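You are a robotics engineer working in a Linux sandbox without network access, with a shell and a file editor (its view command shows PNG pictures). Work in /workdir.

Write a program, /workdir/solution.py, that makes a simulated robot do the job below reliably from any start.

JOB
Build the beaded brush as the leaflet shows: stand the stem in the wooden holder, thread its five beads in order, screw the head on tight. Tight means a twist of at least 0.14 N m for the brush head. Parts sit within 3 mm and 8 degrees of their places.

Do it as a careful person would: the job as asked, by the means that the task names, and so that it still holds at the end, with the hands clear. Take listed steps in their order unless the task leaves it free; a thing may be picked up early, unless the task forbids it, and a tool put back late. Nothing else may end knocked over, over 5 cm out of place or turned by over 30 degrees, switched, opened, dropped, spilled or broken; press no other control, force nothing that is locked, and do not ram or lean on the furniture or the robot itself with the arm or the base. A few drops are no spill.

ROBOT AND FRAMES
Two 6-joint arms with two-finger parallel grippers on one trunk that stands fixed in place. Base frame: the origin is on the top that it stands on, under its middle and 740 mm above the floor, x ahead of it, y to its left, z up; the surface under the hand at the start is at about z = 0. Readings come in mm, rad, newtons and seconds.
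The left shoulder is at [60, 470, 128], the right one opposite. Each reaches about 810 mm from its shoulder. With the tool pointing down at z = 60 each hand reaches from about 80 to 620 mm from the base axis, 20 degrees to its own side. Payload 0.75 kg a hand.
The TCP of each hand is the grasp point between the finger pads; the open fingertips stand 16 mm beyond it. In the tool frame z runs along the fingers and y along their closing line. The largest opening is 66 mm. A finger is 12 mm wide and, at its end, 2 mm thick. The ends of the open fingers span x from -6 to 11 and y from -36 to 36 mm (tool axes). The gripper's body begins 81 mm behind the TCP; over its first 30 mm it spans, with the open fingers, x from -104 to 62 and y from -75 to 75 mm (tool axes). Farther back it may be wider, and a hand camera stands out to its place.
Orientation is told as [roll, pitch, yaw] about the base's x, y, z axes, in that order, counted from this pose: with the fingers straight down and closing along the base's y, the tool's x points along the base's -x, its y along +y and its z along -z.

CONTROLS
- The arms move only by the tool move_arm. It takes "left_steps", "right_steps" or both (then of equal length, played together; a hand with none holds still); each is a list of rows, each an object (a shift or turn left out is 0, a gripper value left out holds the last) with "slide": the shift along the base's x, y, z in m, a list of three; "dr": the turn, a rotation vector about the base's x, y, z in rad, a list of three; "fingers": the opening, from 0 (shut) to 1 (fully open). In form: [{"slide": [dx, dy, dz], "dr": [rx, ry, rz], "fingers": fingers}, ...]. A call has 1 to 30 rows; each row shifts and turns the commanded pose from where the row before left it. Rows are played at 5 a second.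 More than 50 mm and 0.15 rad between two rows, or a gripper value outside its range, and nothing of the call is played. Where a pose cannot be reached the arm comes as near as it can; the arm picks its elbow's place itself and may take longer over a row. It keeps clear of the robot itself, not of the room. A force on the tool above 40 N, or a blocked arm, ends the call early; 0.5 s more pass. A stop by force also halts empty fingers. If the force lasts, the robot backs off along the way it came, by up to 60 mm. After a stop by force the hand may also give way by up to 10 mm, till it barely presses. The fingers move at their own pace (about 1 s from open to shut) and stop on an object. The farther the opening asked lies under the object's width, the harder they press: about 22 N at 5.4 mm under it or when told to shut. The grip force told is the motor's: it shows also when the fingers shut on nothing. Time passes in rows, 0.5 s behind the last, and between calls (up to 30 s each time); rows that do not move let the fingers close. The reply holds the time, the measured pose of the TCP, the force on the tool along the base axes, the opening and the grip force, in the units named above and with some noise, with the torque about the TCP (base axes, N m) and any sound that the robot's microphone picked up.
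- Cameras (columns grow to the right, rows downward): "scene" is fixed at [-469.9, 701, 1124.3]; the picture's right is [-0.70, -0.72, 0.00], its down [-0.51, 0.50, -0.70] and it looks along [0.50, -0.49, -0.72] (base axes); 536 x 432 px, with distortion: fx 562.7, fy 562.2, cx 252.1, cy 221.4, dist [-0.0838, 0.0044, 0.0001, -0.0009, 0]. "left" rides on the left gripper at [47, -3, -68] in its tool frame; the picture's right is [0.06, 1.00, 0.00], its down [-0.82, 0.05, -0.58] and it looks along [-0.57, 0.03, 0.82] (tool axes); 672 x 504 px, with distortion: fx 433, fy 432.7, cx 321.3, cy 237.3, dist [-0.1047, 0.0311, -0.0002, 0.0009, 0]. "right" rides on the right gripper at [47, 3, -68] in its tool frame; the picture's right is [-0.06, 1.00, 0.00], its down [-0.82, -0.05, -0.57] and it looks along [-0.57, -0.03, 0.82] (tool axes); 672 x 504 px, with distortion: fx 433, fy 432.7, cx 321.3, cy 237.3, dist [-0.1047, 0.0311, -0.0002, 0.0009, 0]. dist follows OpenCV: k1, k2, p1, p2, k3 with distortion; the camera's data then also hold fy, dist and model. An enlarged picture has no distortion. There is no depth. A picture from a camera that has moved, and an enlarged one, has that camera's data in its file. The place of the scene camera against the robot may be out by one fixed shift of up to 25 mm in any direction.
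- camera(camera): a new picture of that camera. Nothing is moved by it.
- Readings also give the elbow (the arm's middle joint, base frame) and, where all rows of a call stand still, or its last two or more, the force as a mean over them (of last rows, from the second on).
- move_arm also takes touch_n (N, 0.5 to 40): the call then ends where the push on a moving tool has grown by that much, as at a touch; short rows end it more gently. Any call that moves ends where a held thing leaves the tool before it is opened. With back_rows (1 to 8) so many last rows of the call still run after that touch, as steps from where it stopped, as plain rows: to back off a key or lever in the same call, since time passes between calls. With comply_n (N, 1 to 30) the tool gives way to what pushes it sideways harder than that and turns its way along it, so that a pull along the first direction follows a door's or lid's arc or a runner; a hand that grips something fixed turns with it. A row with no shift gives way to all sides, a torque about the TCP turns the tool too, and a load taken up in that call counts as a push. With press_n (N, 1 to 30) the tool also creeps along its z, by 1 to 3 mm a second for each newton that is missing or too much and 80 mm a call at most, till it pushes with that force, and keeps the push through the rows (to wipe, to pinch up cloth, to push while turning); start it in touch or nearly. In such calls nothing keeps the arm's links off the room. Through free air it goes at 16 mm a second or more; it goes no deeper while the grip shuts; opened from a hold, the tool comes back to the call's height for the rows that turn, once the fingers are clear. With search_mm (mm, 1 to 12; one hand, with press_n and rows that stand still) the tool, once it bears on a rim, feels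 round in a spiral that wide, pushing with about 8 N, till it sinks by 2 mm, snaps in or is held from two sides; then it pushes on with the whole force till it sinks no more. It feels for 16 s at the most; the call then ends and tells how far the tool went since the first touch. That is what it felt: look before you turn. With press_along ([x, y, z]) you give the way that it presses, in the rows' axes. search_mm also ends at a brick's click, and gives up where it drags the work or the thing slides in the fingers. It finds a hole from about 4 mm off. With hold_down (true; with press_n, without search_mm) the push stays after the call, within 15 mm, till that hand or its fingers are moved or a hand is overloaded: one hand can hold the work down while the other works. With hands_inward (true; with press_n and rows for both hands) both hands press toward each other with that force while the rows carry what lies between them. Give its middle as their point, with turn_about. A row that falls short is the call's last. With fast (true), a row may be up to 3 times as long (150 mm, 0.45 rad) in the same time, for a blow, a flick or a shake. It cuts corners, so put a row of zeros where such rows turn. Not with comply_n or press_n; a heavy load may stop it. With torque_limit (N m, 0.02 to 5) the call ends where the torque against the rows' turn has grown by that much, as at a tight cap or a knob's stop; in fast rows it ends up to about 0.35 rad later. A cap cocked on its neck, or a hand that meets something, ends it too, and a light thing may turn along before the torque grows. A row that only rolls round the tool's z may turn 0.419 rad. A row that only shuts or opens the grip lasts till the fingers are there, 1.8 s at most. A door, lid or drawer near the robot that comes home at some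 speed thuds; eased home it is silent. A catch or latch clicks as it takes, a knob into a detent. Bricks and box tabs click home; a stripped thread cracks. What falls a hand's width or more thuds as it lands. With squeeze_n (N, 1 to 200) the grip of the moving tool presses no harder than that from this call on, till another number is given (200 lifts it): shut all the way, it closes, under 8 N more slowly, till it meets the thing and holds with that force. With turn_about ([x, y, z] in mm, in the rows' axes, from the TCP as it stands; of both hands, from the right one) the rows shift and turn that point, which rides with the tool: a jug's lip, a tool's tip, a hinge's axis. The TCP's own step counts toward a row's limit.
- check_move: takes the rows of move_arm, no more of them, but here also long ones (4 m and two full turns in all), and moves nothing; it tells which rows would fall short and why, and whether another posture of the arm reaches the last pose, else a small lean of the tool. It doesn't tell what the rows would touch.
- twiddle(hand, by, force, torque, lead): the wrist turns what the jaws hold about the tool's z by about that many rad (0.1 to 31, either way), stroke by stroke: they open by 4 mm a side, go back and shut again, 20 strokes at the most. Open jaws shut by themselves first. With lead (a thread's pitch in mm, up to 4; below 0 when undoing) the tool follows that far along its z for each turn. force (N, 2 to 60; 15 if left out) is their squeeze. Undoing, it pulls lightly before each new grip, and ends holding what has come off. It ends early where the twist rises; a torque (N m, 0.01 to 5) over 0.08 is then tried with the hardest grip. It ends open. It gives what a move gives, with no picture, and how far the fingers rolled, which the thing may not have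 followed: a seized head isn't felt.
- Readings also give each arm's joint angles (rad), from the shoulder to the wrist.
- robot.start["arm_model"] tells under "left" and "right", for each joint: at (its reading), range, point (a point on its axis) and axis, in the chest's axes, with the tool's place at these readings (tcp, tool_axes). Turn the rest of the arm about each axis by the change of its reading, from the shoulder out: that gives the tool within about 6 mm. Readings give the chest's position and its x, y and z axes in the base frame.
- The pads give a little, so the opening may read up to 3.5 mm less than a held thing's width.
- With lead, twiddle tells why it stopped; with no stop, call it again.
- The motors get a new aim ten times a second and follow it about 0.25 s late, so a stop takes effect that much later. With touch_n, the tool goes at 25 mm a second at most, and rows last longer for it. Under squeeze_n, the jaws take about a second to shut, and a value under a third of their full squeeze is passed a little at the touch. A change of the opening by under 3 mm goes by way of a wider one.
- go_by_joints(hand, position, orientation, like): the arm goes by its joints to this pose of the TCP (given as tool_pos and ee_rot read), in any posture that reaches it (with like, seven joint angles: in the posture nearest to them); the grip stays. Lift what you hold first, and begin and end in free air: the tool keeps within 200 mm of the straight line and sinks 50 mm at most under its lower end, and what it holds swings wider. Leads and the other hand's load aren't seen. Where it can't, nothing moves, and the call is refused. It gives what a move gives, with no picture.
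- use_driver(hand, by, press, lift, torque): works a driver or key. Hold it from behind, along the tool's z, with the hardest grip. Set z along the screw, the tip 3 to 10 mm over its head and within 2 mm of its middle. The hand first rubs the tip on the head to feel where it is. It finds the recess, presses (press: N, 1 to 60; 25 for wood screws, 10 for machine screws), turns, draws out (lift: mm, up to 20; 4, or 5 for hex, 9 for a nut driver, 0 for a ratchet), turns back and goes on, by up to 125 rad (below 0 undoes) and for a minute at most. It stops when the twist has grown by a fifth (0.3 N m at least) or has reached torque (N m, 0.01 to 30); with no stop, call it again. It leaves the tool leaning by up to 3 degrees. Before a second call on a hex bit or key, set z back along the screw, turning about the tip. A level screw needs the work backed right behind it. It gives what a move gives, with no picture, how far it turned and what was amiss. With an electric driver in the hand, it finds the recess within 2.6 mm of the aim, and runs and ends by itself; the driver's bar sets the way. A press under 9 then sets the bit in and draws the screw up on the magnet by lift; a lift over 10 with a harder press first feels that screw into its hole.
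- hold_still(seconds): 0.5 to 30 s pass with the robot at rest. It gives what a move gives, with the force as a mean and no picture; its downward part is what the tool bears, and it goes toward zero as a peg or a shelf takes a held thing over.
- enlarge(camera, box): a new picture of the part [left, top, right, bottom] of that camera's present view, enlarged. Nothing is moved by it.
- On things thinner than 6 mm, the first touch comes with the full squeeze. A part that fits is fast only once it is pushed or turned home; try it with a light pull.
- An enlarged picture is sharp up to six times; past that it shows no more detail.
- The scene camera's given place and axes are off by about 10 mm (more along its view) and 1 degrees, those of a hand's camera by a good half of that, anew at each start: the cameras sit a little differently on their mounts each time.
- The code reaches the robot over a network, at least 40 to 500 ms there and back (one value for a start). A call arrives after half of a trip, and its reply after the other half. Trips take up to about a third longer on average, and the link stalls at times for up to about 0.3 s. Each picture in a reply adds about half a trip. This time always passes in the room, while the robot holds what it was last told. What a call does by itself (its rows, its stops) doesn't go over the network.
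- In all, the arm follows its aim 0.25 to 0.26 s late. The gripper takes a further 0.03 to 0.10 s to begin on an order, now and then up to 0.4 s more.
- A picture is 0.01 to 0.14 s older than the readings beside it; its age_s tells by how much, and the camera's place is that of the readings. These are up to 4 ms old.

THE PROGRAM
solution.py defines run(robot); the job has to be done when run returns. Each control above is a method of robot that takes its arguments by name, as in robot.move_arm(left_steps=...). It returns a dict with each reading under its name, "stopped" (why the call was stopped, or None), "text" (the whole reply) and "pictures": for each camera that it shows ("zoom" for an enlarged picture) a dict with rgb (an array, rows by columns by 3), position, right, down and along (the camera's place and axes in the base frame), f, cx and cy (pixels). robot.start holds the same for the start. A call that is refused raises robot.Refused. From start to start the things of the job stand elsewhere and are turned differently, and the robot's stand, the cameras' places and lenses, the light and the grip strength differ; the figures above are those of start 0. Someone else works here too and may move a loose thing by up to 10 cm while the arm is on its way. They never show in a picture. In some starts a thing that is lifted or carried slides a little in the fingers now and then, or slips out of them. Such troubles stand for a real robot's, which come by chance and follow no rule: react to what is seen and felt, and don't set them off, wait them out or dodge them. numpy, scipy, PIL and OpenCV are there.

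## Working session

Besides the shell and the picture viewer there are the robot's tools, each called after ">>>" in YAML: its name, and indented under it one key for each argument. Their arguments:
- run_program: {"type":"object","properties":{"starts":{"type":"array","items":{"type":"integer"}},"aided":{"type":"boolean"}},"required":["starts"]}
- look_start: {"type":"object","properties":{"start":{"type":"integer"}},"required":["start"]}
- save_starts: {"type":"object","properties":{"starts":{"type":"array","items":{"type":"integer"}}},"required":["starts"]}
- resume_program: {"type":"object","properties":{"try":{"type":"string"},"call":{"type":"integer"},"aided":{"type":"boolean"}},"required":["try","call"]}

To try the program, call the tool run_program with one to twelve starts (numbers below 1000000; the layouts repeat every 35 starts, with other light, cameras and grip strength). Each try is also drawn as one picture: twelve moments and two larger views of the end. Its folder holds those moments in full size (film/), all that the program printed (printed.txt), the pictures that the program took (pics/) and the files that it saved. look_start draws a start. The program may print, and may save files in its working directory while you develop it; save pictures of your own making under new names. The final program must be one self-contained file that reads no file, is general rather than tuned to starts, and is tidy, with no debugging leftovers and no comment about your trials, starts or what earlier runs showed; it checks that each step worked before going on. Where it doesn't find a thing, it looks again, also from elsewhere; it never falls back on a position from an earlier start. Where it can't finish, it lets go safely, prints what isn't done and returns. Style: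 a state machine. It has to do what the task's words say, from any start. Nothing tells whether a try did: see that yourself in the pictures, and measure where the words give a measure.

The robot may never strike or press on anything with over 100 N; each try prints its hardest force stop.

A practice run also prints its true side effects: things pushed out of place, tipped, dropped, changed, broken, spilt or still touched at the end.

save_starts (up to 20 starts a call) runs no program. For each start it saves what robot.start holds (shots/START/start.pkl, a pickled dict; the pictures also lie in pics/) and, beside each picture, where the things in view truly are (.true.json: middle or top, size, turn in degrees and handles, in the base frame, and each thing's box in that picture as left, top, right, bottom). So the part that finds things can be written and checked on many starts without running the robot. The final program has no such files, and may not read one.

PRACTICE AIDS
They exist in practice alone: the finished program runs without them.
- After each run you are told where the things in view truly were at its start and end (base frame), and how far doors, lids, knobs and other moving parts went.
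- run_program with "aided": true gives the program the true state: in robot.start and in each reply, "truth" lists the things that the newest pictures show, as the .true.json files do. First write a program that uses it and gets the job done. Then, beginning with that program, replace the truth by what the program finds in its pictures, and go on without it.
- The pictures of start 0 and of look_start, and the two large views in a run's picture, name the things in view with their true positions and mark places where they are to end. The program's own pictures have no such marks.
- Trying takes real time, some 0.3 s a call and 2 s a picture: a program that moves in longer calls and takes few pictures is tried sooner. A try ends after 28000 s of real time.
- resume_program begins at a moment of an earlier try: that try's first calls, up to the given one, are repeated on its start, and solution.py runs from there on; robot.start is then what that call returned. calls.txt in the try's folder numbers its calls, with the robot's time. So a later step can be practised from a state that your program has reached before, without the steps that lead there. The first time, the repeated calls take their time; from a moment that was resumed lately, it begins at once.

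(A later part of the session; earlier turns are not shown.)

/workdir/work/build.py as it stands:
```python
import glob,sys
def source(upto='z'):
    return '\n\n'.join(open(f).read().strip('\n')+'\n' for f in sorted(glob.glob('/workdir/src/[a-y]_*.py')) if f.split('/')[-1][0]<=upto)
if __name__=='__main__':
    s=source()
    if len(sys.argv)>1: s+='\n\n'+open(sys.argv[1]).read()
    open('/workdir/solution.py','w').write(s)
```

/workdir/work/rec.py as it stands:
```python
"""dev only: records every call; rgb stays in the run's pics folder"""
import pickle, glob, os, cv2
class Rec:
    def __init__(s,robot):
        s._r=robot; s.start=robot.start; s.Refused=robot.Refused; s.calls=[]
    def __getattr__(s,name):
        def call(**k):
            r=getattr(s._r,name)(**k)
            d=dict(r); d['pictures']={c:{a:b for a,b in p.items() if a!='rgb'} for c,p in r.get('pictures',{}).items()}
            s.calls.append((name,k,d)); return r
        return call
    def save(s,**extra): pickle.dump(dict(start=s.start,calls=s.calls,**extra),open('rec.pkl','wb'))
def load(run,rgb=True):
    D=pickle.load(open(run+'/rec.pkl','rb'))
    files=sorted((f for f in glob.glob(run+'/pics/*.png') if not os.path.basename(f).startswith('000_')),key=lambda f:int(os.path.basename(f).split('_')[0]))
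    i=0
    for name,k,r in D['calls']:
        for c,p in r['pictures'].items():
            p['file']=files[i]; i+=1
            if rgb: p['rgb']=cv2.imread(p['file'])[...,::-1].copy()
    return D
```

>>> run_program:
  starts: [1019,1020,1021,1022,1023,1024]

```text
start 1019: the program ran to its end; ended at 778 s after 569 calls; force stops 0; side effects: none; picture: runs/045_start1019/film.png
truly, at the start (base frame, mm): brush stem middle [128.0, -296.0, 68.0], turned -90.0 degrees; teal bead middle [256.0, 165.0, 19.0], turned 17.0 degrees; white bead middle [54.0, -168.0, 7.0], turned 108.0 degrees; pink bead middle [126.0, 85.0, 10.0], turned -11.0 degrees; gold bead middle [278.0, -93.0, 6.0], turned 49.0 degrees; purple bead middle [310.0, -144.0, 9.0], turned 143.0 degrees; brush head middle [114.0, -199.0, 35.0], turned 113.0 degrees; orange bead middle [286.0, 133.0, 19.0], turned -113.0 degrees; parts board middle [128.0, -326.0, 12.0], turned -90.0 degrees; black bead middle [231.0, 130.0, 17.0], turned -113.0 degrees; leaflet middle [472.0, -83.0, 133.0], turned -87.0 degrees; parts board middle [244.0, 97.0, 9.0], turned -113.0 degrees
truly, at the end (base frame, mm): brush stem middle [180.0, -100.0, 72.0], turned 85.0 degrees; teal bead middle [180.0, -100.0, 55.0], turned 42.0 degrees; white bead middle [180.0, -101.0, 70.0], turned 156.0 degrees; pink bead middle [180.0, -100.0, 87.0], turned -6.0 degrees; gold bead middle [180.0, -100.0, 103.0], turned 58.0 degrees; purple bead middle [180.0, -101.0, 118.0], turned 116.0 degrees; brush head middle [180.0, -100.0, 161.0], turned 88.0 degrees; parts board middle [128.0, -326.0, 12.0], turned -90.0 degrees; black bead middle [230.0, 131.0, 17.0], turned -113.0 degrees; orange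 bead middle [286.0, 134.0, 19.0], turned -113.0 degrees
The brush is built.

start 1020: the program ran to its end; ended at 1016 s after 560 calls; force stops 0; side effects: none; picture: runs/045_start1020/film.png
truly, at the start (base frame, mm): brush stem middle [268.0, -230.0, 68.0], turned -89.0 degrees; teal bead middle [226.0, -134.0, 9.0], turned -90.0 degrees; white bead middle [337.0, 55.0, 7.0], turned 116.0 degrees; pink bead middle [337.0, 114.0, 10.0], turned 62.0 degrees; gold bead middle [317.0, 177.0, 6.0], turned 35.0 degrees; purple bead middle [341.0, -17.0, 9.0], turned 175.0 degrees; brush head middle [167.0, -332.0, 35.0], turned 81.0 degrees; leaflet middle [477.0, -79.0, 133.0], turned -91.0 degrees; parts board middle [220.0, 160.0, 9.0], turned -90.0 degrees; orange bead middle [245.0, 210.0, 19.0], turned -90.0 degrees; parts board middle [268.0, -260.0, 12.0], turned -89.0 degrees; black bead middle [195.0, 185.0, 17.0], turned -90.0 degrees
truly, at the end (base frame, mm): brush stem middle [230.0, -50.0, 72.0], turned -34.0 degrees; teal bead middle [230.0, -51.0, 55.0], turned -139.0 degrees; white bead middle [230.0, -51.0, 70.0], turned 110.0 degrees; pink bead middle [230.0, -51.0, 87.0], turned 25.0 degrees; gold bead middle [230.0, -50.0, 103.0], turned -38.0 degrees; purple bead middle [230.0, -50.0, 118.0], turned -177.0 degrees; brush head middle [230.0, -50.0, 161.0], turned 169.0 degrees; parts board middle [268.0, -261.0, 12.0], turned -89.0 degrees; orange bead middle [245.0, 210.0, 19.0], turned -90.0 degrees; black bead middle [195.0, 185.0, 17.0], turned -90.0 degrees; parts board middle [220.0, 160.0, 9.0], turned -90.0 degrees
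The brush is built.

start 1021: the program ran to its end; ended at 782 s after 563 calls; force stops 0; side effects: none; picture: runs/045_start1021/film.png
truly, at the start (base frame, mm): brush stem middle [162.0, -207.0, 68.0], turned -101.0 degrees; teal bead middle [173.0, -51.0, 9.0], turned 31.0 degrees; white bead middle [286.0, -13.0, 17.0], turned -77.0 degrees; pink bead middle [71.0, 44.0, 10.0], turned -36.0 degrees; gold bead middle [357.0, -52.0, 6.0], turned -40.0 degrees; purple bead middle [63.0, 203.0, 9.0], turned 107.0 degrees; brush head middle [333.0, -364.0, 35.0], turned 23.0 degrees; parts board middle [156.0, -237.0, 12.0], turned -101.0 degrees; orange bead middle [285.0, 131.0, 19.0], turned -87.0 degrees; leaflet middle [491.0, -53.0, 133.0], turned -89.0 degrees
truly, at the end (base frame, mm): brush stem middle [280.0, -100.0, 72.0], turned 26.0 degrees; teal bead middle [280.0, -100.0, 55.0], turned 12.0 degrees; white bead middle [280.0, -100.0, 70.0], turned -91.0 degrees; pink bead middle [280.0, -100.0, 87.0], turned -170.0 degrees; gold bead middle [280.0, -100.0, 103.0], turned -51.0 degrees; purple bead middle [280.0, -100.0, 118.0], turned 42.0 degrees; brush head middle [280.0, -100.0, 161.0], turned 33.0 degrees; parts board middle [155.0, -238.0, 12.0], turned -101.0 degrees; orange bead middle [285.0, 131.0, 19.0], turned -87.0 degrees
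The brush is built.

start 1022: the program ran to its end; ended at 922 s after 632 calls; force stops 0; side effects: none; picture: runs/045_start1022/film.png
truly, at the start (base frame, mm): brush stem middle [63.0, -144.0, 68.0], turned -54.0 degrees; teal bead middle [209.0, 328.0, 9.0], turned -40.0 degrees; white bead middle [148.0, 5.0, 7.0], turned 25.0 degrees; pink bead middle [247.0, 28.0, 10.0], turned -45.0 degrees; gold bead middle [424.0, 133.0, 6.0], turned 173.0 degrees; purple bead middle [314.0, -81.0, 9.0], turned -173.0 degrees; brush head middle [333.0, 37.0, 35.0], turned -173.0 degrees; leaflet middle [512.0, -126.0, 133.0], turned -104.0 degrees; orange bead middle [245.0, 210.0, 19.0], turned -90.0 degrees; parts board middle [220.0, 160.0, 9.0], turned -90.0 degrees; black bead middle [195.0, 185.0, 17.0], turned -90.0 degrees; parts board middle [80.0, -168.0, 12.0], turned -54.0 degrees
truly, at the end (base frame, mm): brush stem middle [230.0, -50.0, 72.0], turned 86.0 degrees; teal bead middle [230.0, -50.0, 55.0], turned 3.0 degrees; white bead middle [230.0, -50.0, 70.0], turned 41.0 degrees; pink bead middle [230.0, -50.0, 87.0], turned -49.0 degrees; gold bead middle [230.0, -50.0, 103.0], turned 90.0 degrees; purple bead middle [230.0, -50.0, 118.0], turned 176.0 degrees; brush head middle [230.0, -50.0, 161.0], turned 115.0 degrees; orange bead middle [245.0, 210.0, 19.0], turned -90.0 degrees; black bead middle [195.0, 185.0, 17.0], turned -90.0 degrees; parts board middle [220.0, 160.0, 9.0], turned -90.0 degrees; parts board middle [80.0, -167.0, 12.0], turned -54.0 degrees
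The brush is built.

start 1023: the program ran to its end; ended at 892 s after 642 calls; force stops 0; side effects: none; picture: runs/045_start1023/film.png
truly, at the start (base frame, mm): brush stem middle [197.0, -296.0, 68.0], turned -93.0 degrees; teal bead middle [116.0, -122.0, 9.0], turned 148.0 degrees; white bead middle [257.0, -197.0, 7.0], turned -75.0 degrees; pink bead middle [186.0, 279.0, 10.0], turned -29.0 degrees; gold bead middle [248.0, -33.0, 6.0], turned 140.0 degrees; purple bead middle [304.0, 17.0, 9.0], turned -126.0 degrees; brush head middle [159.0, -176.0, 35.0], turned 59.0 degrees; leaflet middle [469.0, -69.0, 133.0], turned -99.0 degrees; parts board middle [170.0, 110.0, 9.0], turned -90.0 degrees; orange bead middle [195.0, 160.0, 19.0], turned -90.0 degrees; black bead middle [145.0, 135.0, 17.0], turned -90.0 degrees; parts board middle [196.0, -326.0, 12.0], turned -93.0 degrees
truly, at the end (base frame, mm): brush stem middle [180.0, -100.0, 72.0], turned -90.0 degrees; teal bead middle [180.0, -100.0, 55.0], turned -50.0 degrees; white bead middle [180.0, -100.0, 70.0], turned -109.0 degrees; pink bead middle [180.0, -101.0, 87.0], turned 28.0 degrees; gold bead middle [180.0, -100.0, 103.0], turned 124.0 degrees; purple bead middle [180.0, -100.0, 118.0], turned -56.0 degrees; brush head middle [180.0, -100.0, 161.0], turned 34.0 degrees; parts board middle [194.0, -326.0, 12.0], turned -92.0 degrees; orange bead middle [195.0, 160.0, 19.0], turned -90.0 degrees; black bead middle [145.0, 135.0, 17.0], turned -90.0 degrees
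stem: it left the fingers
stem: looking again
The brush is built.

start 1024: the program ran to its end; ended at 833 s after 620 calls; force stops 0; side effects: none; picture: runs/045_start1024/film.png
truly, at the start (base frame, mm): brush stem middle [357.0, -278.0, 68.0], turned -76.0 degrees; teal bead middle [126.0, 187.0, 9.0], turned -63.0 degrees; white bead middle [389.0, -24.0, 7.0], turned 37.0 degrees; pink bead middle [380.0, -144.0, 10.0], turned -175.0 degrees; gold bead middle [147.0, -64.0, 6.0], turned 174.0 degrees; purple bead middle [237.0, -62.0, 9.0], turned 89.0 degrees; brush head middle [252.0, -124.0, 35.0], turned 74.0 degrees; parts board middle [364.0, -307.0, 12.0], turned -76.0 degrees; black bead middle [295.0, 135.0, 17.0], turned -90.0 degrees; parts board middle [320.0, 110.0, 9.0], turned -90.0 degrees; orange bead middle [345.0, 160.0, 19.0], turned -90.0 degrees; leaflet middle [592.0, 2.0, 133.0], turned -84.0 degrees
truly, at the end (base frame, mm): brush stem middle [330.0, -100.0, 72.0], turned 86.0 degrees; teal bead middle [330.0, -100.0, 55.0], turned -30.0 degrees; white bead middle [330.0, -101.0, 70.0], turned -45.0 degrees; pink bead middle [329.0, -100.0, 87.0], turned -155.0 degrees; gold bead middle [330.0, -100.0, 103.0], turned 156.0 degrees; purple bead middle [330.0, -100.0, 118.0], turned 65.0 degrees; brush head middle [330.0, -100.0, 161.0], turned 33.0 degrees; parts board middle [362.0, -308.0, 12.0], turned -75.0 degrees; orange bead middle [345.0, 160.0, 19.0], turned -90.0 degrees; black bead middle [295.0, 135.0, 17.0], turned -90.0 degrees
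pink bead: looking again
The brush is built.
```

View /workdir/runs/045_start1023/film.png

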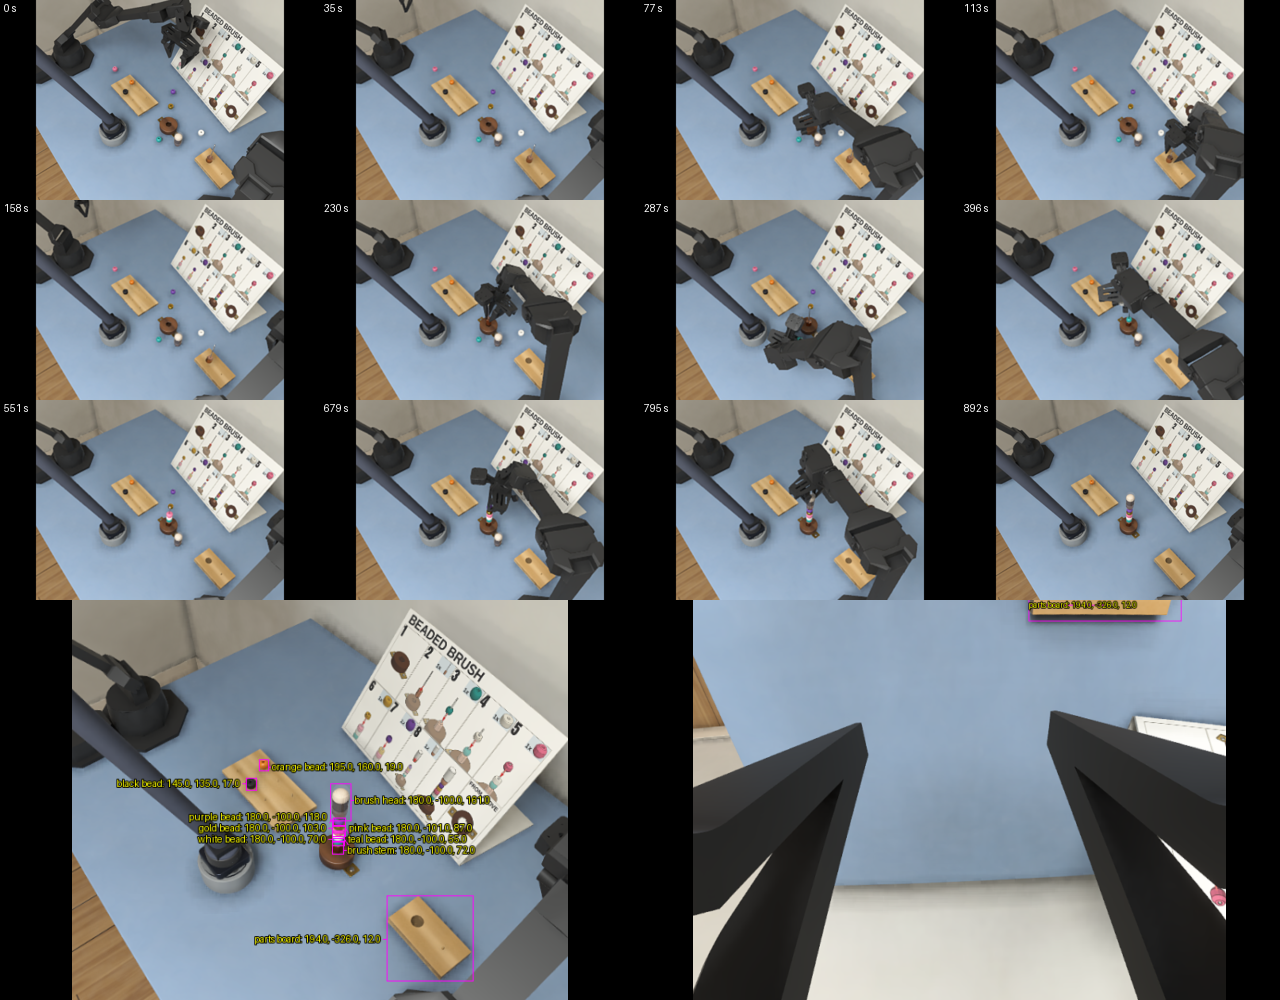

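>>> run_program:
  starts: [1025,1026,1027,1028,1029,1030]

```text
start 1025: the program ran to its end; ended at 816 s after 563 calls; force stops 0; side effects: none; picture: runs/046_start1025/film.png
truly, at the start (base frame, mm): brush stem middle [204.0, -278.0, 68.0], turned -112.0 degrees; teal bead middle [149.0, 69.0, 9.0], turned -121.0 degrees; white bead middle [198.0, -84.0, 7.0], turned 143.0 degrees; pink bead middle [143.0, -32.0, 10.0], turned -177.0 degrees; gold bead middle [206.0, -136.0, 6.0], turned 159.0 degrees; purple bead middle [330.0, -192.0, 9.0], turned 96.0 degrees; brush head middle [380.0, -229.0, 35.0], turned 136.0 degrees; parts board middle [193.0, -306.0, 12.0], turned -112.0 degrees; orange bead middle [295.0, 160.0, 19.0], turned -90.0 degrees; leaflet middle [576.0, -109.0, 133.0], turned -79.0 degrees; black bead middle [245.0, 135.0, 17.0], turned -90.0 degrees; parts board middle [270.0, 110.0, 9.0], turned -90.0 degrees
truly, at the end (base frame, mm): brush stem middle [280.0, -100.0, 72.0], turned 146.0 degrees; teal bead middle [280.0, -100.0, 55.0], turned 1.0 degrees; white bead middle [280.0, -100.0, 70.0], turned -105.0 degrees; pink bead middle [280.0, -100.0, 87.0], turned 106.0 degrees; gold bead middle [280.0, -100.0, 103.0], turned -178.0 degrees; purple bead middle [280.0, -100.0, 118.0], turned 130.0 degrees; brush head middle [280.0, -100.0, 161.0], turned 142.0 degrees; parts board middle [193.0, -306.0, 12.0], turned -112.0 degrees; orange bead middle [295.0, 160.0, 19.0], turned -90.0 degrees; black bead middle [245.0, 135.0, 17.0], turned -90.0 degrees
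The brush is built.

start 1026: the program ran to its end; ended at 947 s after 582 calls; force stops 0; side effects: none; picture: runs/046_start1026/film.png
truly, at the start (base frame, mm): brush stem middle [237.0, 6.0, 68.0], turned -56.0 degrees; teal bead middle [209.0, 120.0, 9.0], turned -5.0 degrees; white bead middle [200.0, 380.0, 7.0], turned 119.0 degrees; pink bead middle [250.0, 196.0, 10.0], turned -47.0 degrees; gold bead middle [366.0, -37.0, 6.0], turned 55.0 degrees; purple bead middle [247.0, 481.0, 9.0], turned 121.0 degrees; brush head middle [151.0, -20.0, 35.0], turned 63.0 degrees; parts board middle [253.0, -19.0, 12.0], turned -56.0 degrees; leaflet middle [574.0, 63.0, 133.0], turned -100.0 degrees; orange bead middle [171.0, 305.0, 19.0], turned -105.0 degrees; black bead middle [116.0, 294.0, 17.0], turned -105.0 degrees; parts board middle [134.0, 263.0, 9.0], turned -105.0 degrees
truly, at the end (base frame, mm): brush stem middle [280.0, 100.0, 72.0], turned -90.0 degrees; teal bead middle [343.0, -272.0, 9.0], turned -77.0 degrees; white bead middle [200.0, 380.0, 7.0], turned 119.0 degrees; gold bead middle [366.0, -37.0, 6.0], turned 55.0 degrees; purple bead middle [247.0, 481.0, 9.0], turned 121.0 degrees; brush head middle [151.0, -20.0, 35.0], turned 63.0 degrees; orange bead middle [171.0, 305.0, 19.0], turned -105.0 degrees; black bead middle [116.0, 294.0, 17.0], turned -105.0 degrees; parts board middle [134.0, 263.0, 9.0], turned -105.0 degrees
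teal bead: the rod's tip can't be made out
teal bead: the rod's tip can't be made out
teal bead: the rod's tip can't be made out
teal bead: the rod's tip can't be made out
teal bead: the rod's tip can't be made out
teal bead: the rod's tip can't be made out
teal bead: the rod's tip can't be made out
teal bead: the rod's tip can't be made out
teal bead: the rod's tip can't be made out
teal bead: the rod's tip can't be made out
teal bead: the rod's tip can't be made out
Not done: the teal bead is not fitted, the white bead is not fitted, the pink bead is not fitted, the gold bead is not fitted, the purple bead is not fitted, the head is not fitted, the head is not tight.

start 1027: the program ran to its end; ended at 1026 s after 574 calls; force stops 0; side effects: none; picture: runs/046_start1027/film.png
truly, at the start (base frame, mm): brush stem middle [106.0, -268.0, 68.0], turned -125.0 degrees; teal bead middle [98.0, -130.0, 9.0], turned 75.0 degrees; white bead middle [227.0, -231.0, 7.0], turned 22.0 degrees; pink bead middle [316.0, 176.0, 10.0], turned -176.0 degrees; gold bead middle [85.0, 260.0, 6.0], turned 127.0 degrees; purple bead middle [74.0, -65.0, 9.0], turned 127.0 degrees; brush head middle [216.0, -38.0, 35.0], turned -75.0 degrees; parts board middle [89.0, -292.0, 12.0], turned -125.0 degrees; leaflet middle [372.0, -68.0, 133.0], turned -89.0 degrees; orange bead middle [195.0, 160.0, 19.0], turned -90.0 degrees
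truly, at the end (base frame, mm): brush stem middle [180.0, -100.0, 72.0], turned -92.0 degrees; teal bead middle [180.0, -100.0, 55.0], turned 58.0 degrees; white bead middle [180.0, -100.0, 70.0], turned 75.0 degrees; pink bead middle [180.0, -100.0, 87.0], turned -139.0 degrees; gold bead middle [180.0, -100.0, 103.0], turned -168.0 degrees; purple bead middle [180.0, -100.0, 118.0], turned 72.0 degrees; brush head middle [180.0, -100.0, 161.0], turned -106.0 degrees; parts board middle [90.0, -293.0, 12.0], turned -125.0 degrees; orange bead middle [195.0, 160.0, 19.0], turned -90.0 degrees; black bead middle [145.0, 135.0, 17.0], turned -90.0 degrees
The brush is built.

start 1028: the program ran to its end; ended at 905 s after 621 calls; force stops 0; side effects: none; picture: runs/046_start1028/film.png
truly, at the start (base frame, mm): brush stem middle [225.0, -255.0, 68.0], turned -56.0 degrees; teal bead middle [242.0, -162.0, 9.0], turned 176.0 degrees; white bead middle [68.0, 159.0, 7.0], turned -134.0 degrees; pink bead middle [74.0, -93.0, 10.0], turned -94.0 degrees; gold bead middle [301.0, 151.0, 6.0], turned 80.0 degrees; purple bead middle [323.0, 64.0, 9.0], turned 156.0 degrees; brush head middle [130.0, -261.0, 35.0], turned 111.0 degrees; leaflet middle [498.0, -165.0, 133.0], turned -99.0 degrees; parts board middle [242.0, -279.0, 12.0], turned -56.0 degrees; parts board middle [220.0, 160.0, 9.0], turned -90.0 degrees; black bead middle [195.0, 185.0, 17.0], turned -90.0 degrees; orange bead middle [245.0, 210.0, 19.0], turned -90.0 degrees
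truly, at the end (base frame, mm): brush stem middle [230.0, -50.0, 72.0], turned 86.0 degrees; teal bead middle [230.0, -50.0, 55.0], turned 18.0 degrees; white bead middle [231.0, -50.0, 70.0], turned -110.0 degrees; pink bead middle [230.0, -50.0, 87.0], turned -111.0 degrees; gold bead middle [230.0, -50.0, 103.0], turned 175.0 degrees; purple bead middle [230.0, -50.0, 118.0], turned -174.0 degrees; brush head middle [230.0, -50.0, 161.0], turned 122.0 degrees; parts board middle [242.0, -280.0, 12.0], turned -55.0 degrees; orange bead middle [245.0, 210.0, 19.0], turned -90.0 degrees; black bead middle [195.0, 185.0, 17.0], turned -90.0 degrees; parts board middle [220.0, 160.0, 9.0], turned -90.0 degrees
head: looking again
The brush is built.

start 1029: the program ran to its end; ended at 1033 s after 575 calls; force stops 0; side effects: none; picture: runs/046_start1029/film.png
truly, at the start (base frame, mm): brush stem middle [57.0, -252.0, 68.0], turned -88.0 degrees; teal bead middle [165.0, 256.0, 9.0], turned 148.0 degrees; white bead middle [290.0, -29.0, 7.0], turned 86.0 degrees; pink bead middle [64.0, 91.0, 10.0], turned 54.0 degrees; gold bead middle [261.0, -154.0, 6.0], turned -59.0 degrees; purple bead middle [203.0, 50.0, 19.0], turned 48.0 degrees; brush head middle [152.0, -52.0, 35.0], turned -51.0 degrees; parts board middle [58.0, -282.0, 12.0], turned -88.0 degrees; orange bead middle [195.0, 160.0, 19.0], turned -90.0 degrees; leaflet middle [426.0, -67.0, 133.0], turned -90.0 degrees
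truly, at the end (base frame, mm): brush stem middle [180.0, -100.0, 72.0], turned -153.0 degrees; teal bead middle [180.0, -99.0, 55.0], turned -142.0 degrees; white bead middle [180.0, -100.0, 70.0], turned 108.0 degrees; pink bead middle [180.0, -100.0, 87.0], turned 145.0 degrees; gold bead middle [180.0, -99.0, 103.0], turned -79.0 degrees; purple bead middle [180.0, -100.0, 118.0], turned 68.0 degrees; brush head middle [180.0, -100.0, 161.0], turned -113.0 degrees; parts board middle [58.0, -282.0, 12.0], turned -88.0 degrees; orange bead middle [195.0, 160.0, 19.0], turned -90.0 degrees; black bead middle [145.0, 135.0, 17.0], turned -90.0 degrees
The brush is built.

start 1030: the program ran to its end; ended at 827 s after 568 calls; force stops 0; side effects: none; picture: runs/046_start1030/film.png
truly, at the start (base frame, mm): brush stem middle [123.0, -197.0, 68.0], turned -93.0 degrees; teal bead middle [108.0, 89.0, 9.0], turned 38.0 degrees; white bead middle [314.0, 1.0, 7.0], turned 8.0 degrees; pink bead middle [100.0, -8.0, 10.0], turned 68.0 degrees; gold bead middle [122.0, 42.0, 6.0], turned 2.0 degrees; purple bead middle [320.0, 143.0, 9.0], turned -147.0 degrees; brush head middle [175.0, -224.0, 35.0], turned -161.0 degrees; leaflet middle [465.0, -113.0, 133.0], turned -87.0 degrees; parts board middle [220.0, 160.0, 9.0], turned -90.0 degrees; black bead middle [195.0, 185.0, 17.0], turned -90.0 degrees; orange bead middle [245.0, 210.0, 19.0], turned -90.0 degrees; parts board middle [122.0, -227.0, 12.0], turned -93.0 degrees
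truly, at the end (base frame, mm): brush stem middle [230.0, -50.0, 72.0], turned 28.0 degrees; teal bead middle [230.0, -50.0, 55.0], turned 32.0 degrees; white bead middle [229.0, -50.0, 70.0], turned -3.0 degrees; pink bead middle [229.0, -50.0, 87.0], turned 56.0 degrees; gold bead middle [230.0, -50.0, 103.0], turned 39.0 degrees; purple bead middle [229.0, -50.0, 118.0], turned 118.0 degrees; brush head middle [230.0, -50.0, 161.0], turned -173.0 degrees; orange bead middle [245.0, 210.0, 19.0], turned -90.0 degrees; parts board middle [122.0, -227.0, 12.0], turned -93.0 degrees; black bead middle [195.0, 185.0, 17.0], turned -90.0 degrees; parts board middle [220.0, 160.0, 9.0], turned -90.0 degrees
The brush is built.
```

View /workdir/runs/046_start1026/film.png

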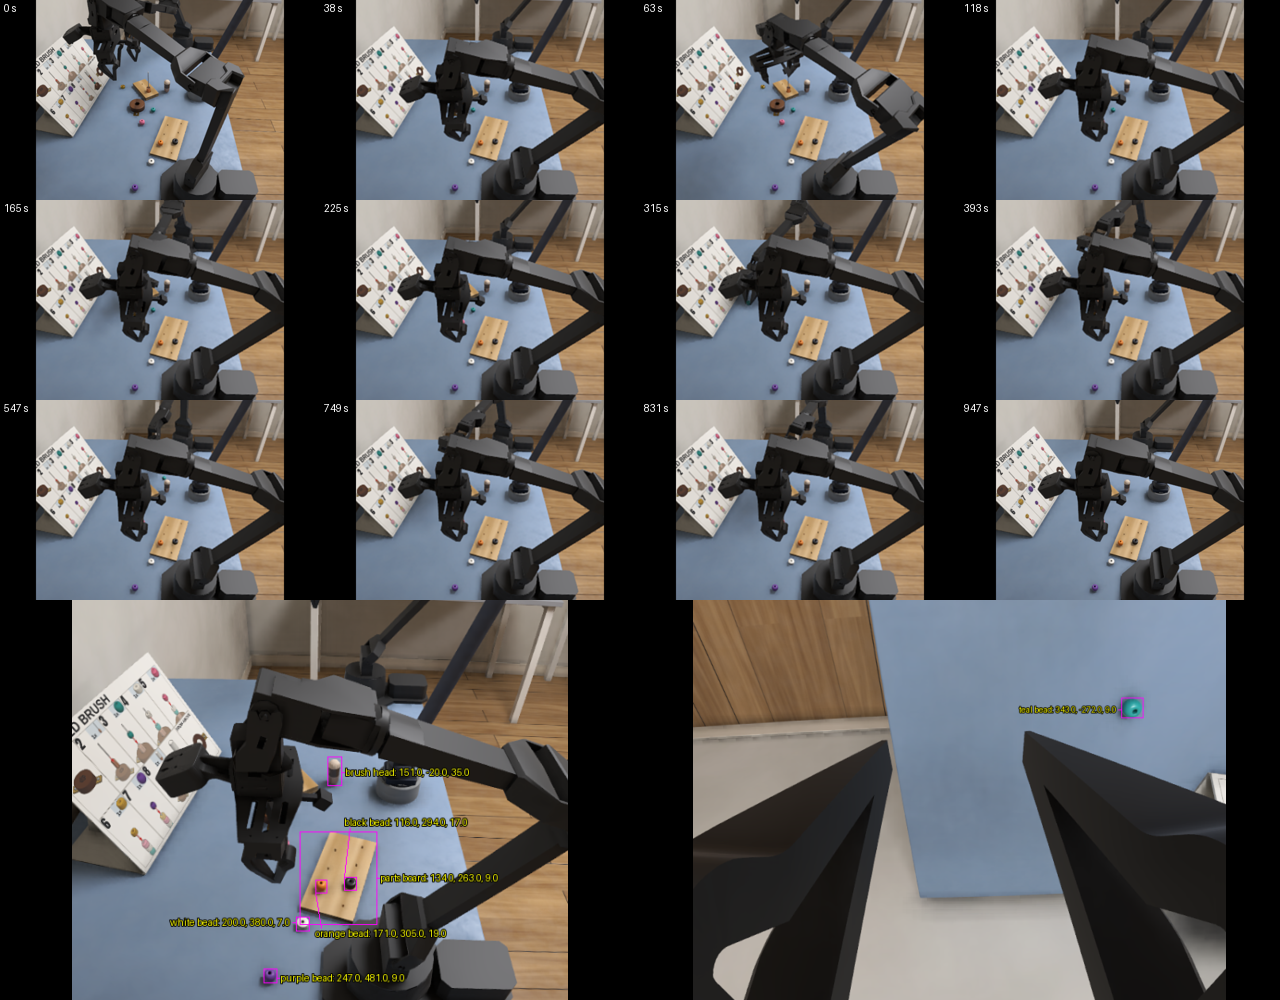

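```bash
cd /workdir && cp solution.py work/solution_v1_30tries.py && python3 work/build.py work/dev.py
```

```text
(no output)
```

>>> run_program:
  starts: [1026]
  aided: true

```text
start 1026: the program ran to its end; ended at 1010 s after 620 calls; force stops 0; side effects: none; picture: runs/047_start1026/film.png
truly, at the start (base frame, mm): brush stem middle [237.0, 6.0, 68.0], turned -56.0 degrees; teal bead middle [209.0, 120.0, 9.0], turned -5.0 degrees; white bead middle [200.0, 380.0, 7.0], turned 119.0 degrees; pink bead middle [250.0, 196.0, 10.0], turned -47.0 degrees; gold bead middle [366.0, -37.0, 6.0], turned 55.0 degrees; purple bead middle [247.0, 481.0, 9.0], turned 121.0 degrees; brush head middle [151.0, -20.0, 35.0], turned 63.0 degrees; parts board middle [253.0, -19.0, 12.0], turned -56.0 degrees; leaflet middle [574.0, 63.0, 133.0], turned -100.0 degrees; orange bead middle [171.0, 305.0, 19.0], turned -105.0 degrees; black bead middle [116.0, 294.0, 17.0], turned -105.0 degrees; parts board middle [134.0, 263.0, 9.0], turned -105.0 degrees
truly, at the end (base frame, mm): brush stem middle [280.0, 100.0, 72.0], turned -93.0 degrees; teal bead middle [280.0, 100.0, 55.0], turned 68.0 degrees; white bead middle [280.0, 100.0, 70.0], turned -62.0 degrees; pink bead middle [280.0, 100.0, 87.0], turned 10.0 degrees; gold bead middle [280.0, 100.0, 103.0], turned 104.0 degrees; purple bead middle [280.0, 100.0, 118.0], turned -169.0 degrees; brush head middle [280.0, 100.0, 161.0], turned 30.0 degrees; orange bead middle [171.0, 305.0, 19.0], turned -105.0 degrees; black bead middle [116.0, 294.0, 17.0], turned -105.0 degrees; parts board middle [134.0, 263.0, 9.0], turned -105.0 degrees
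teal bead: it did not go in
teal bead: it did not go in
The brush is built.
```

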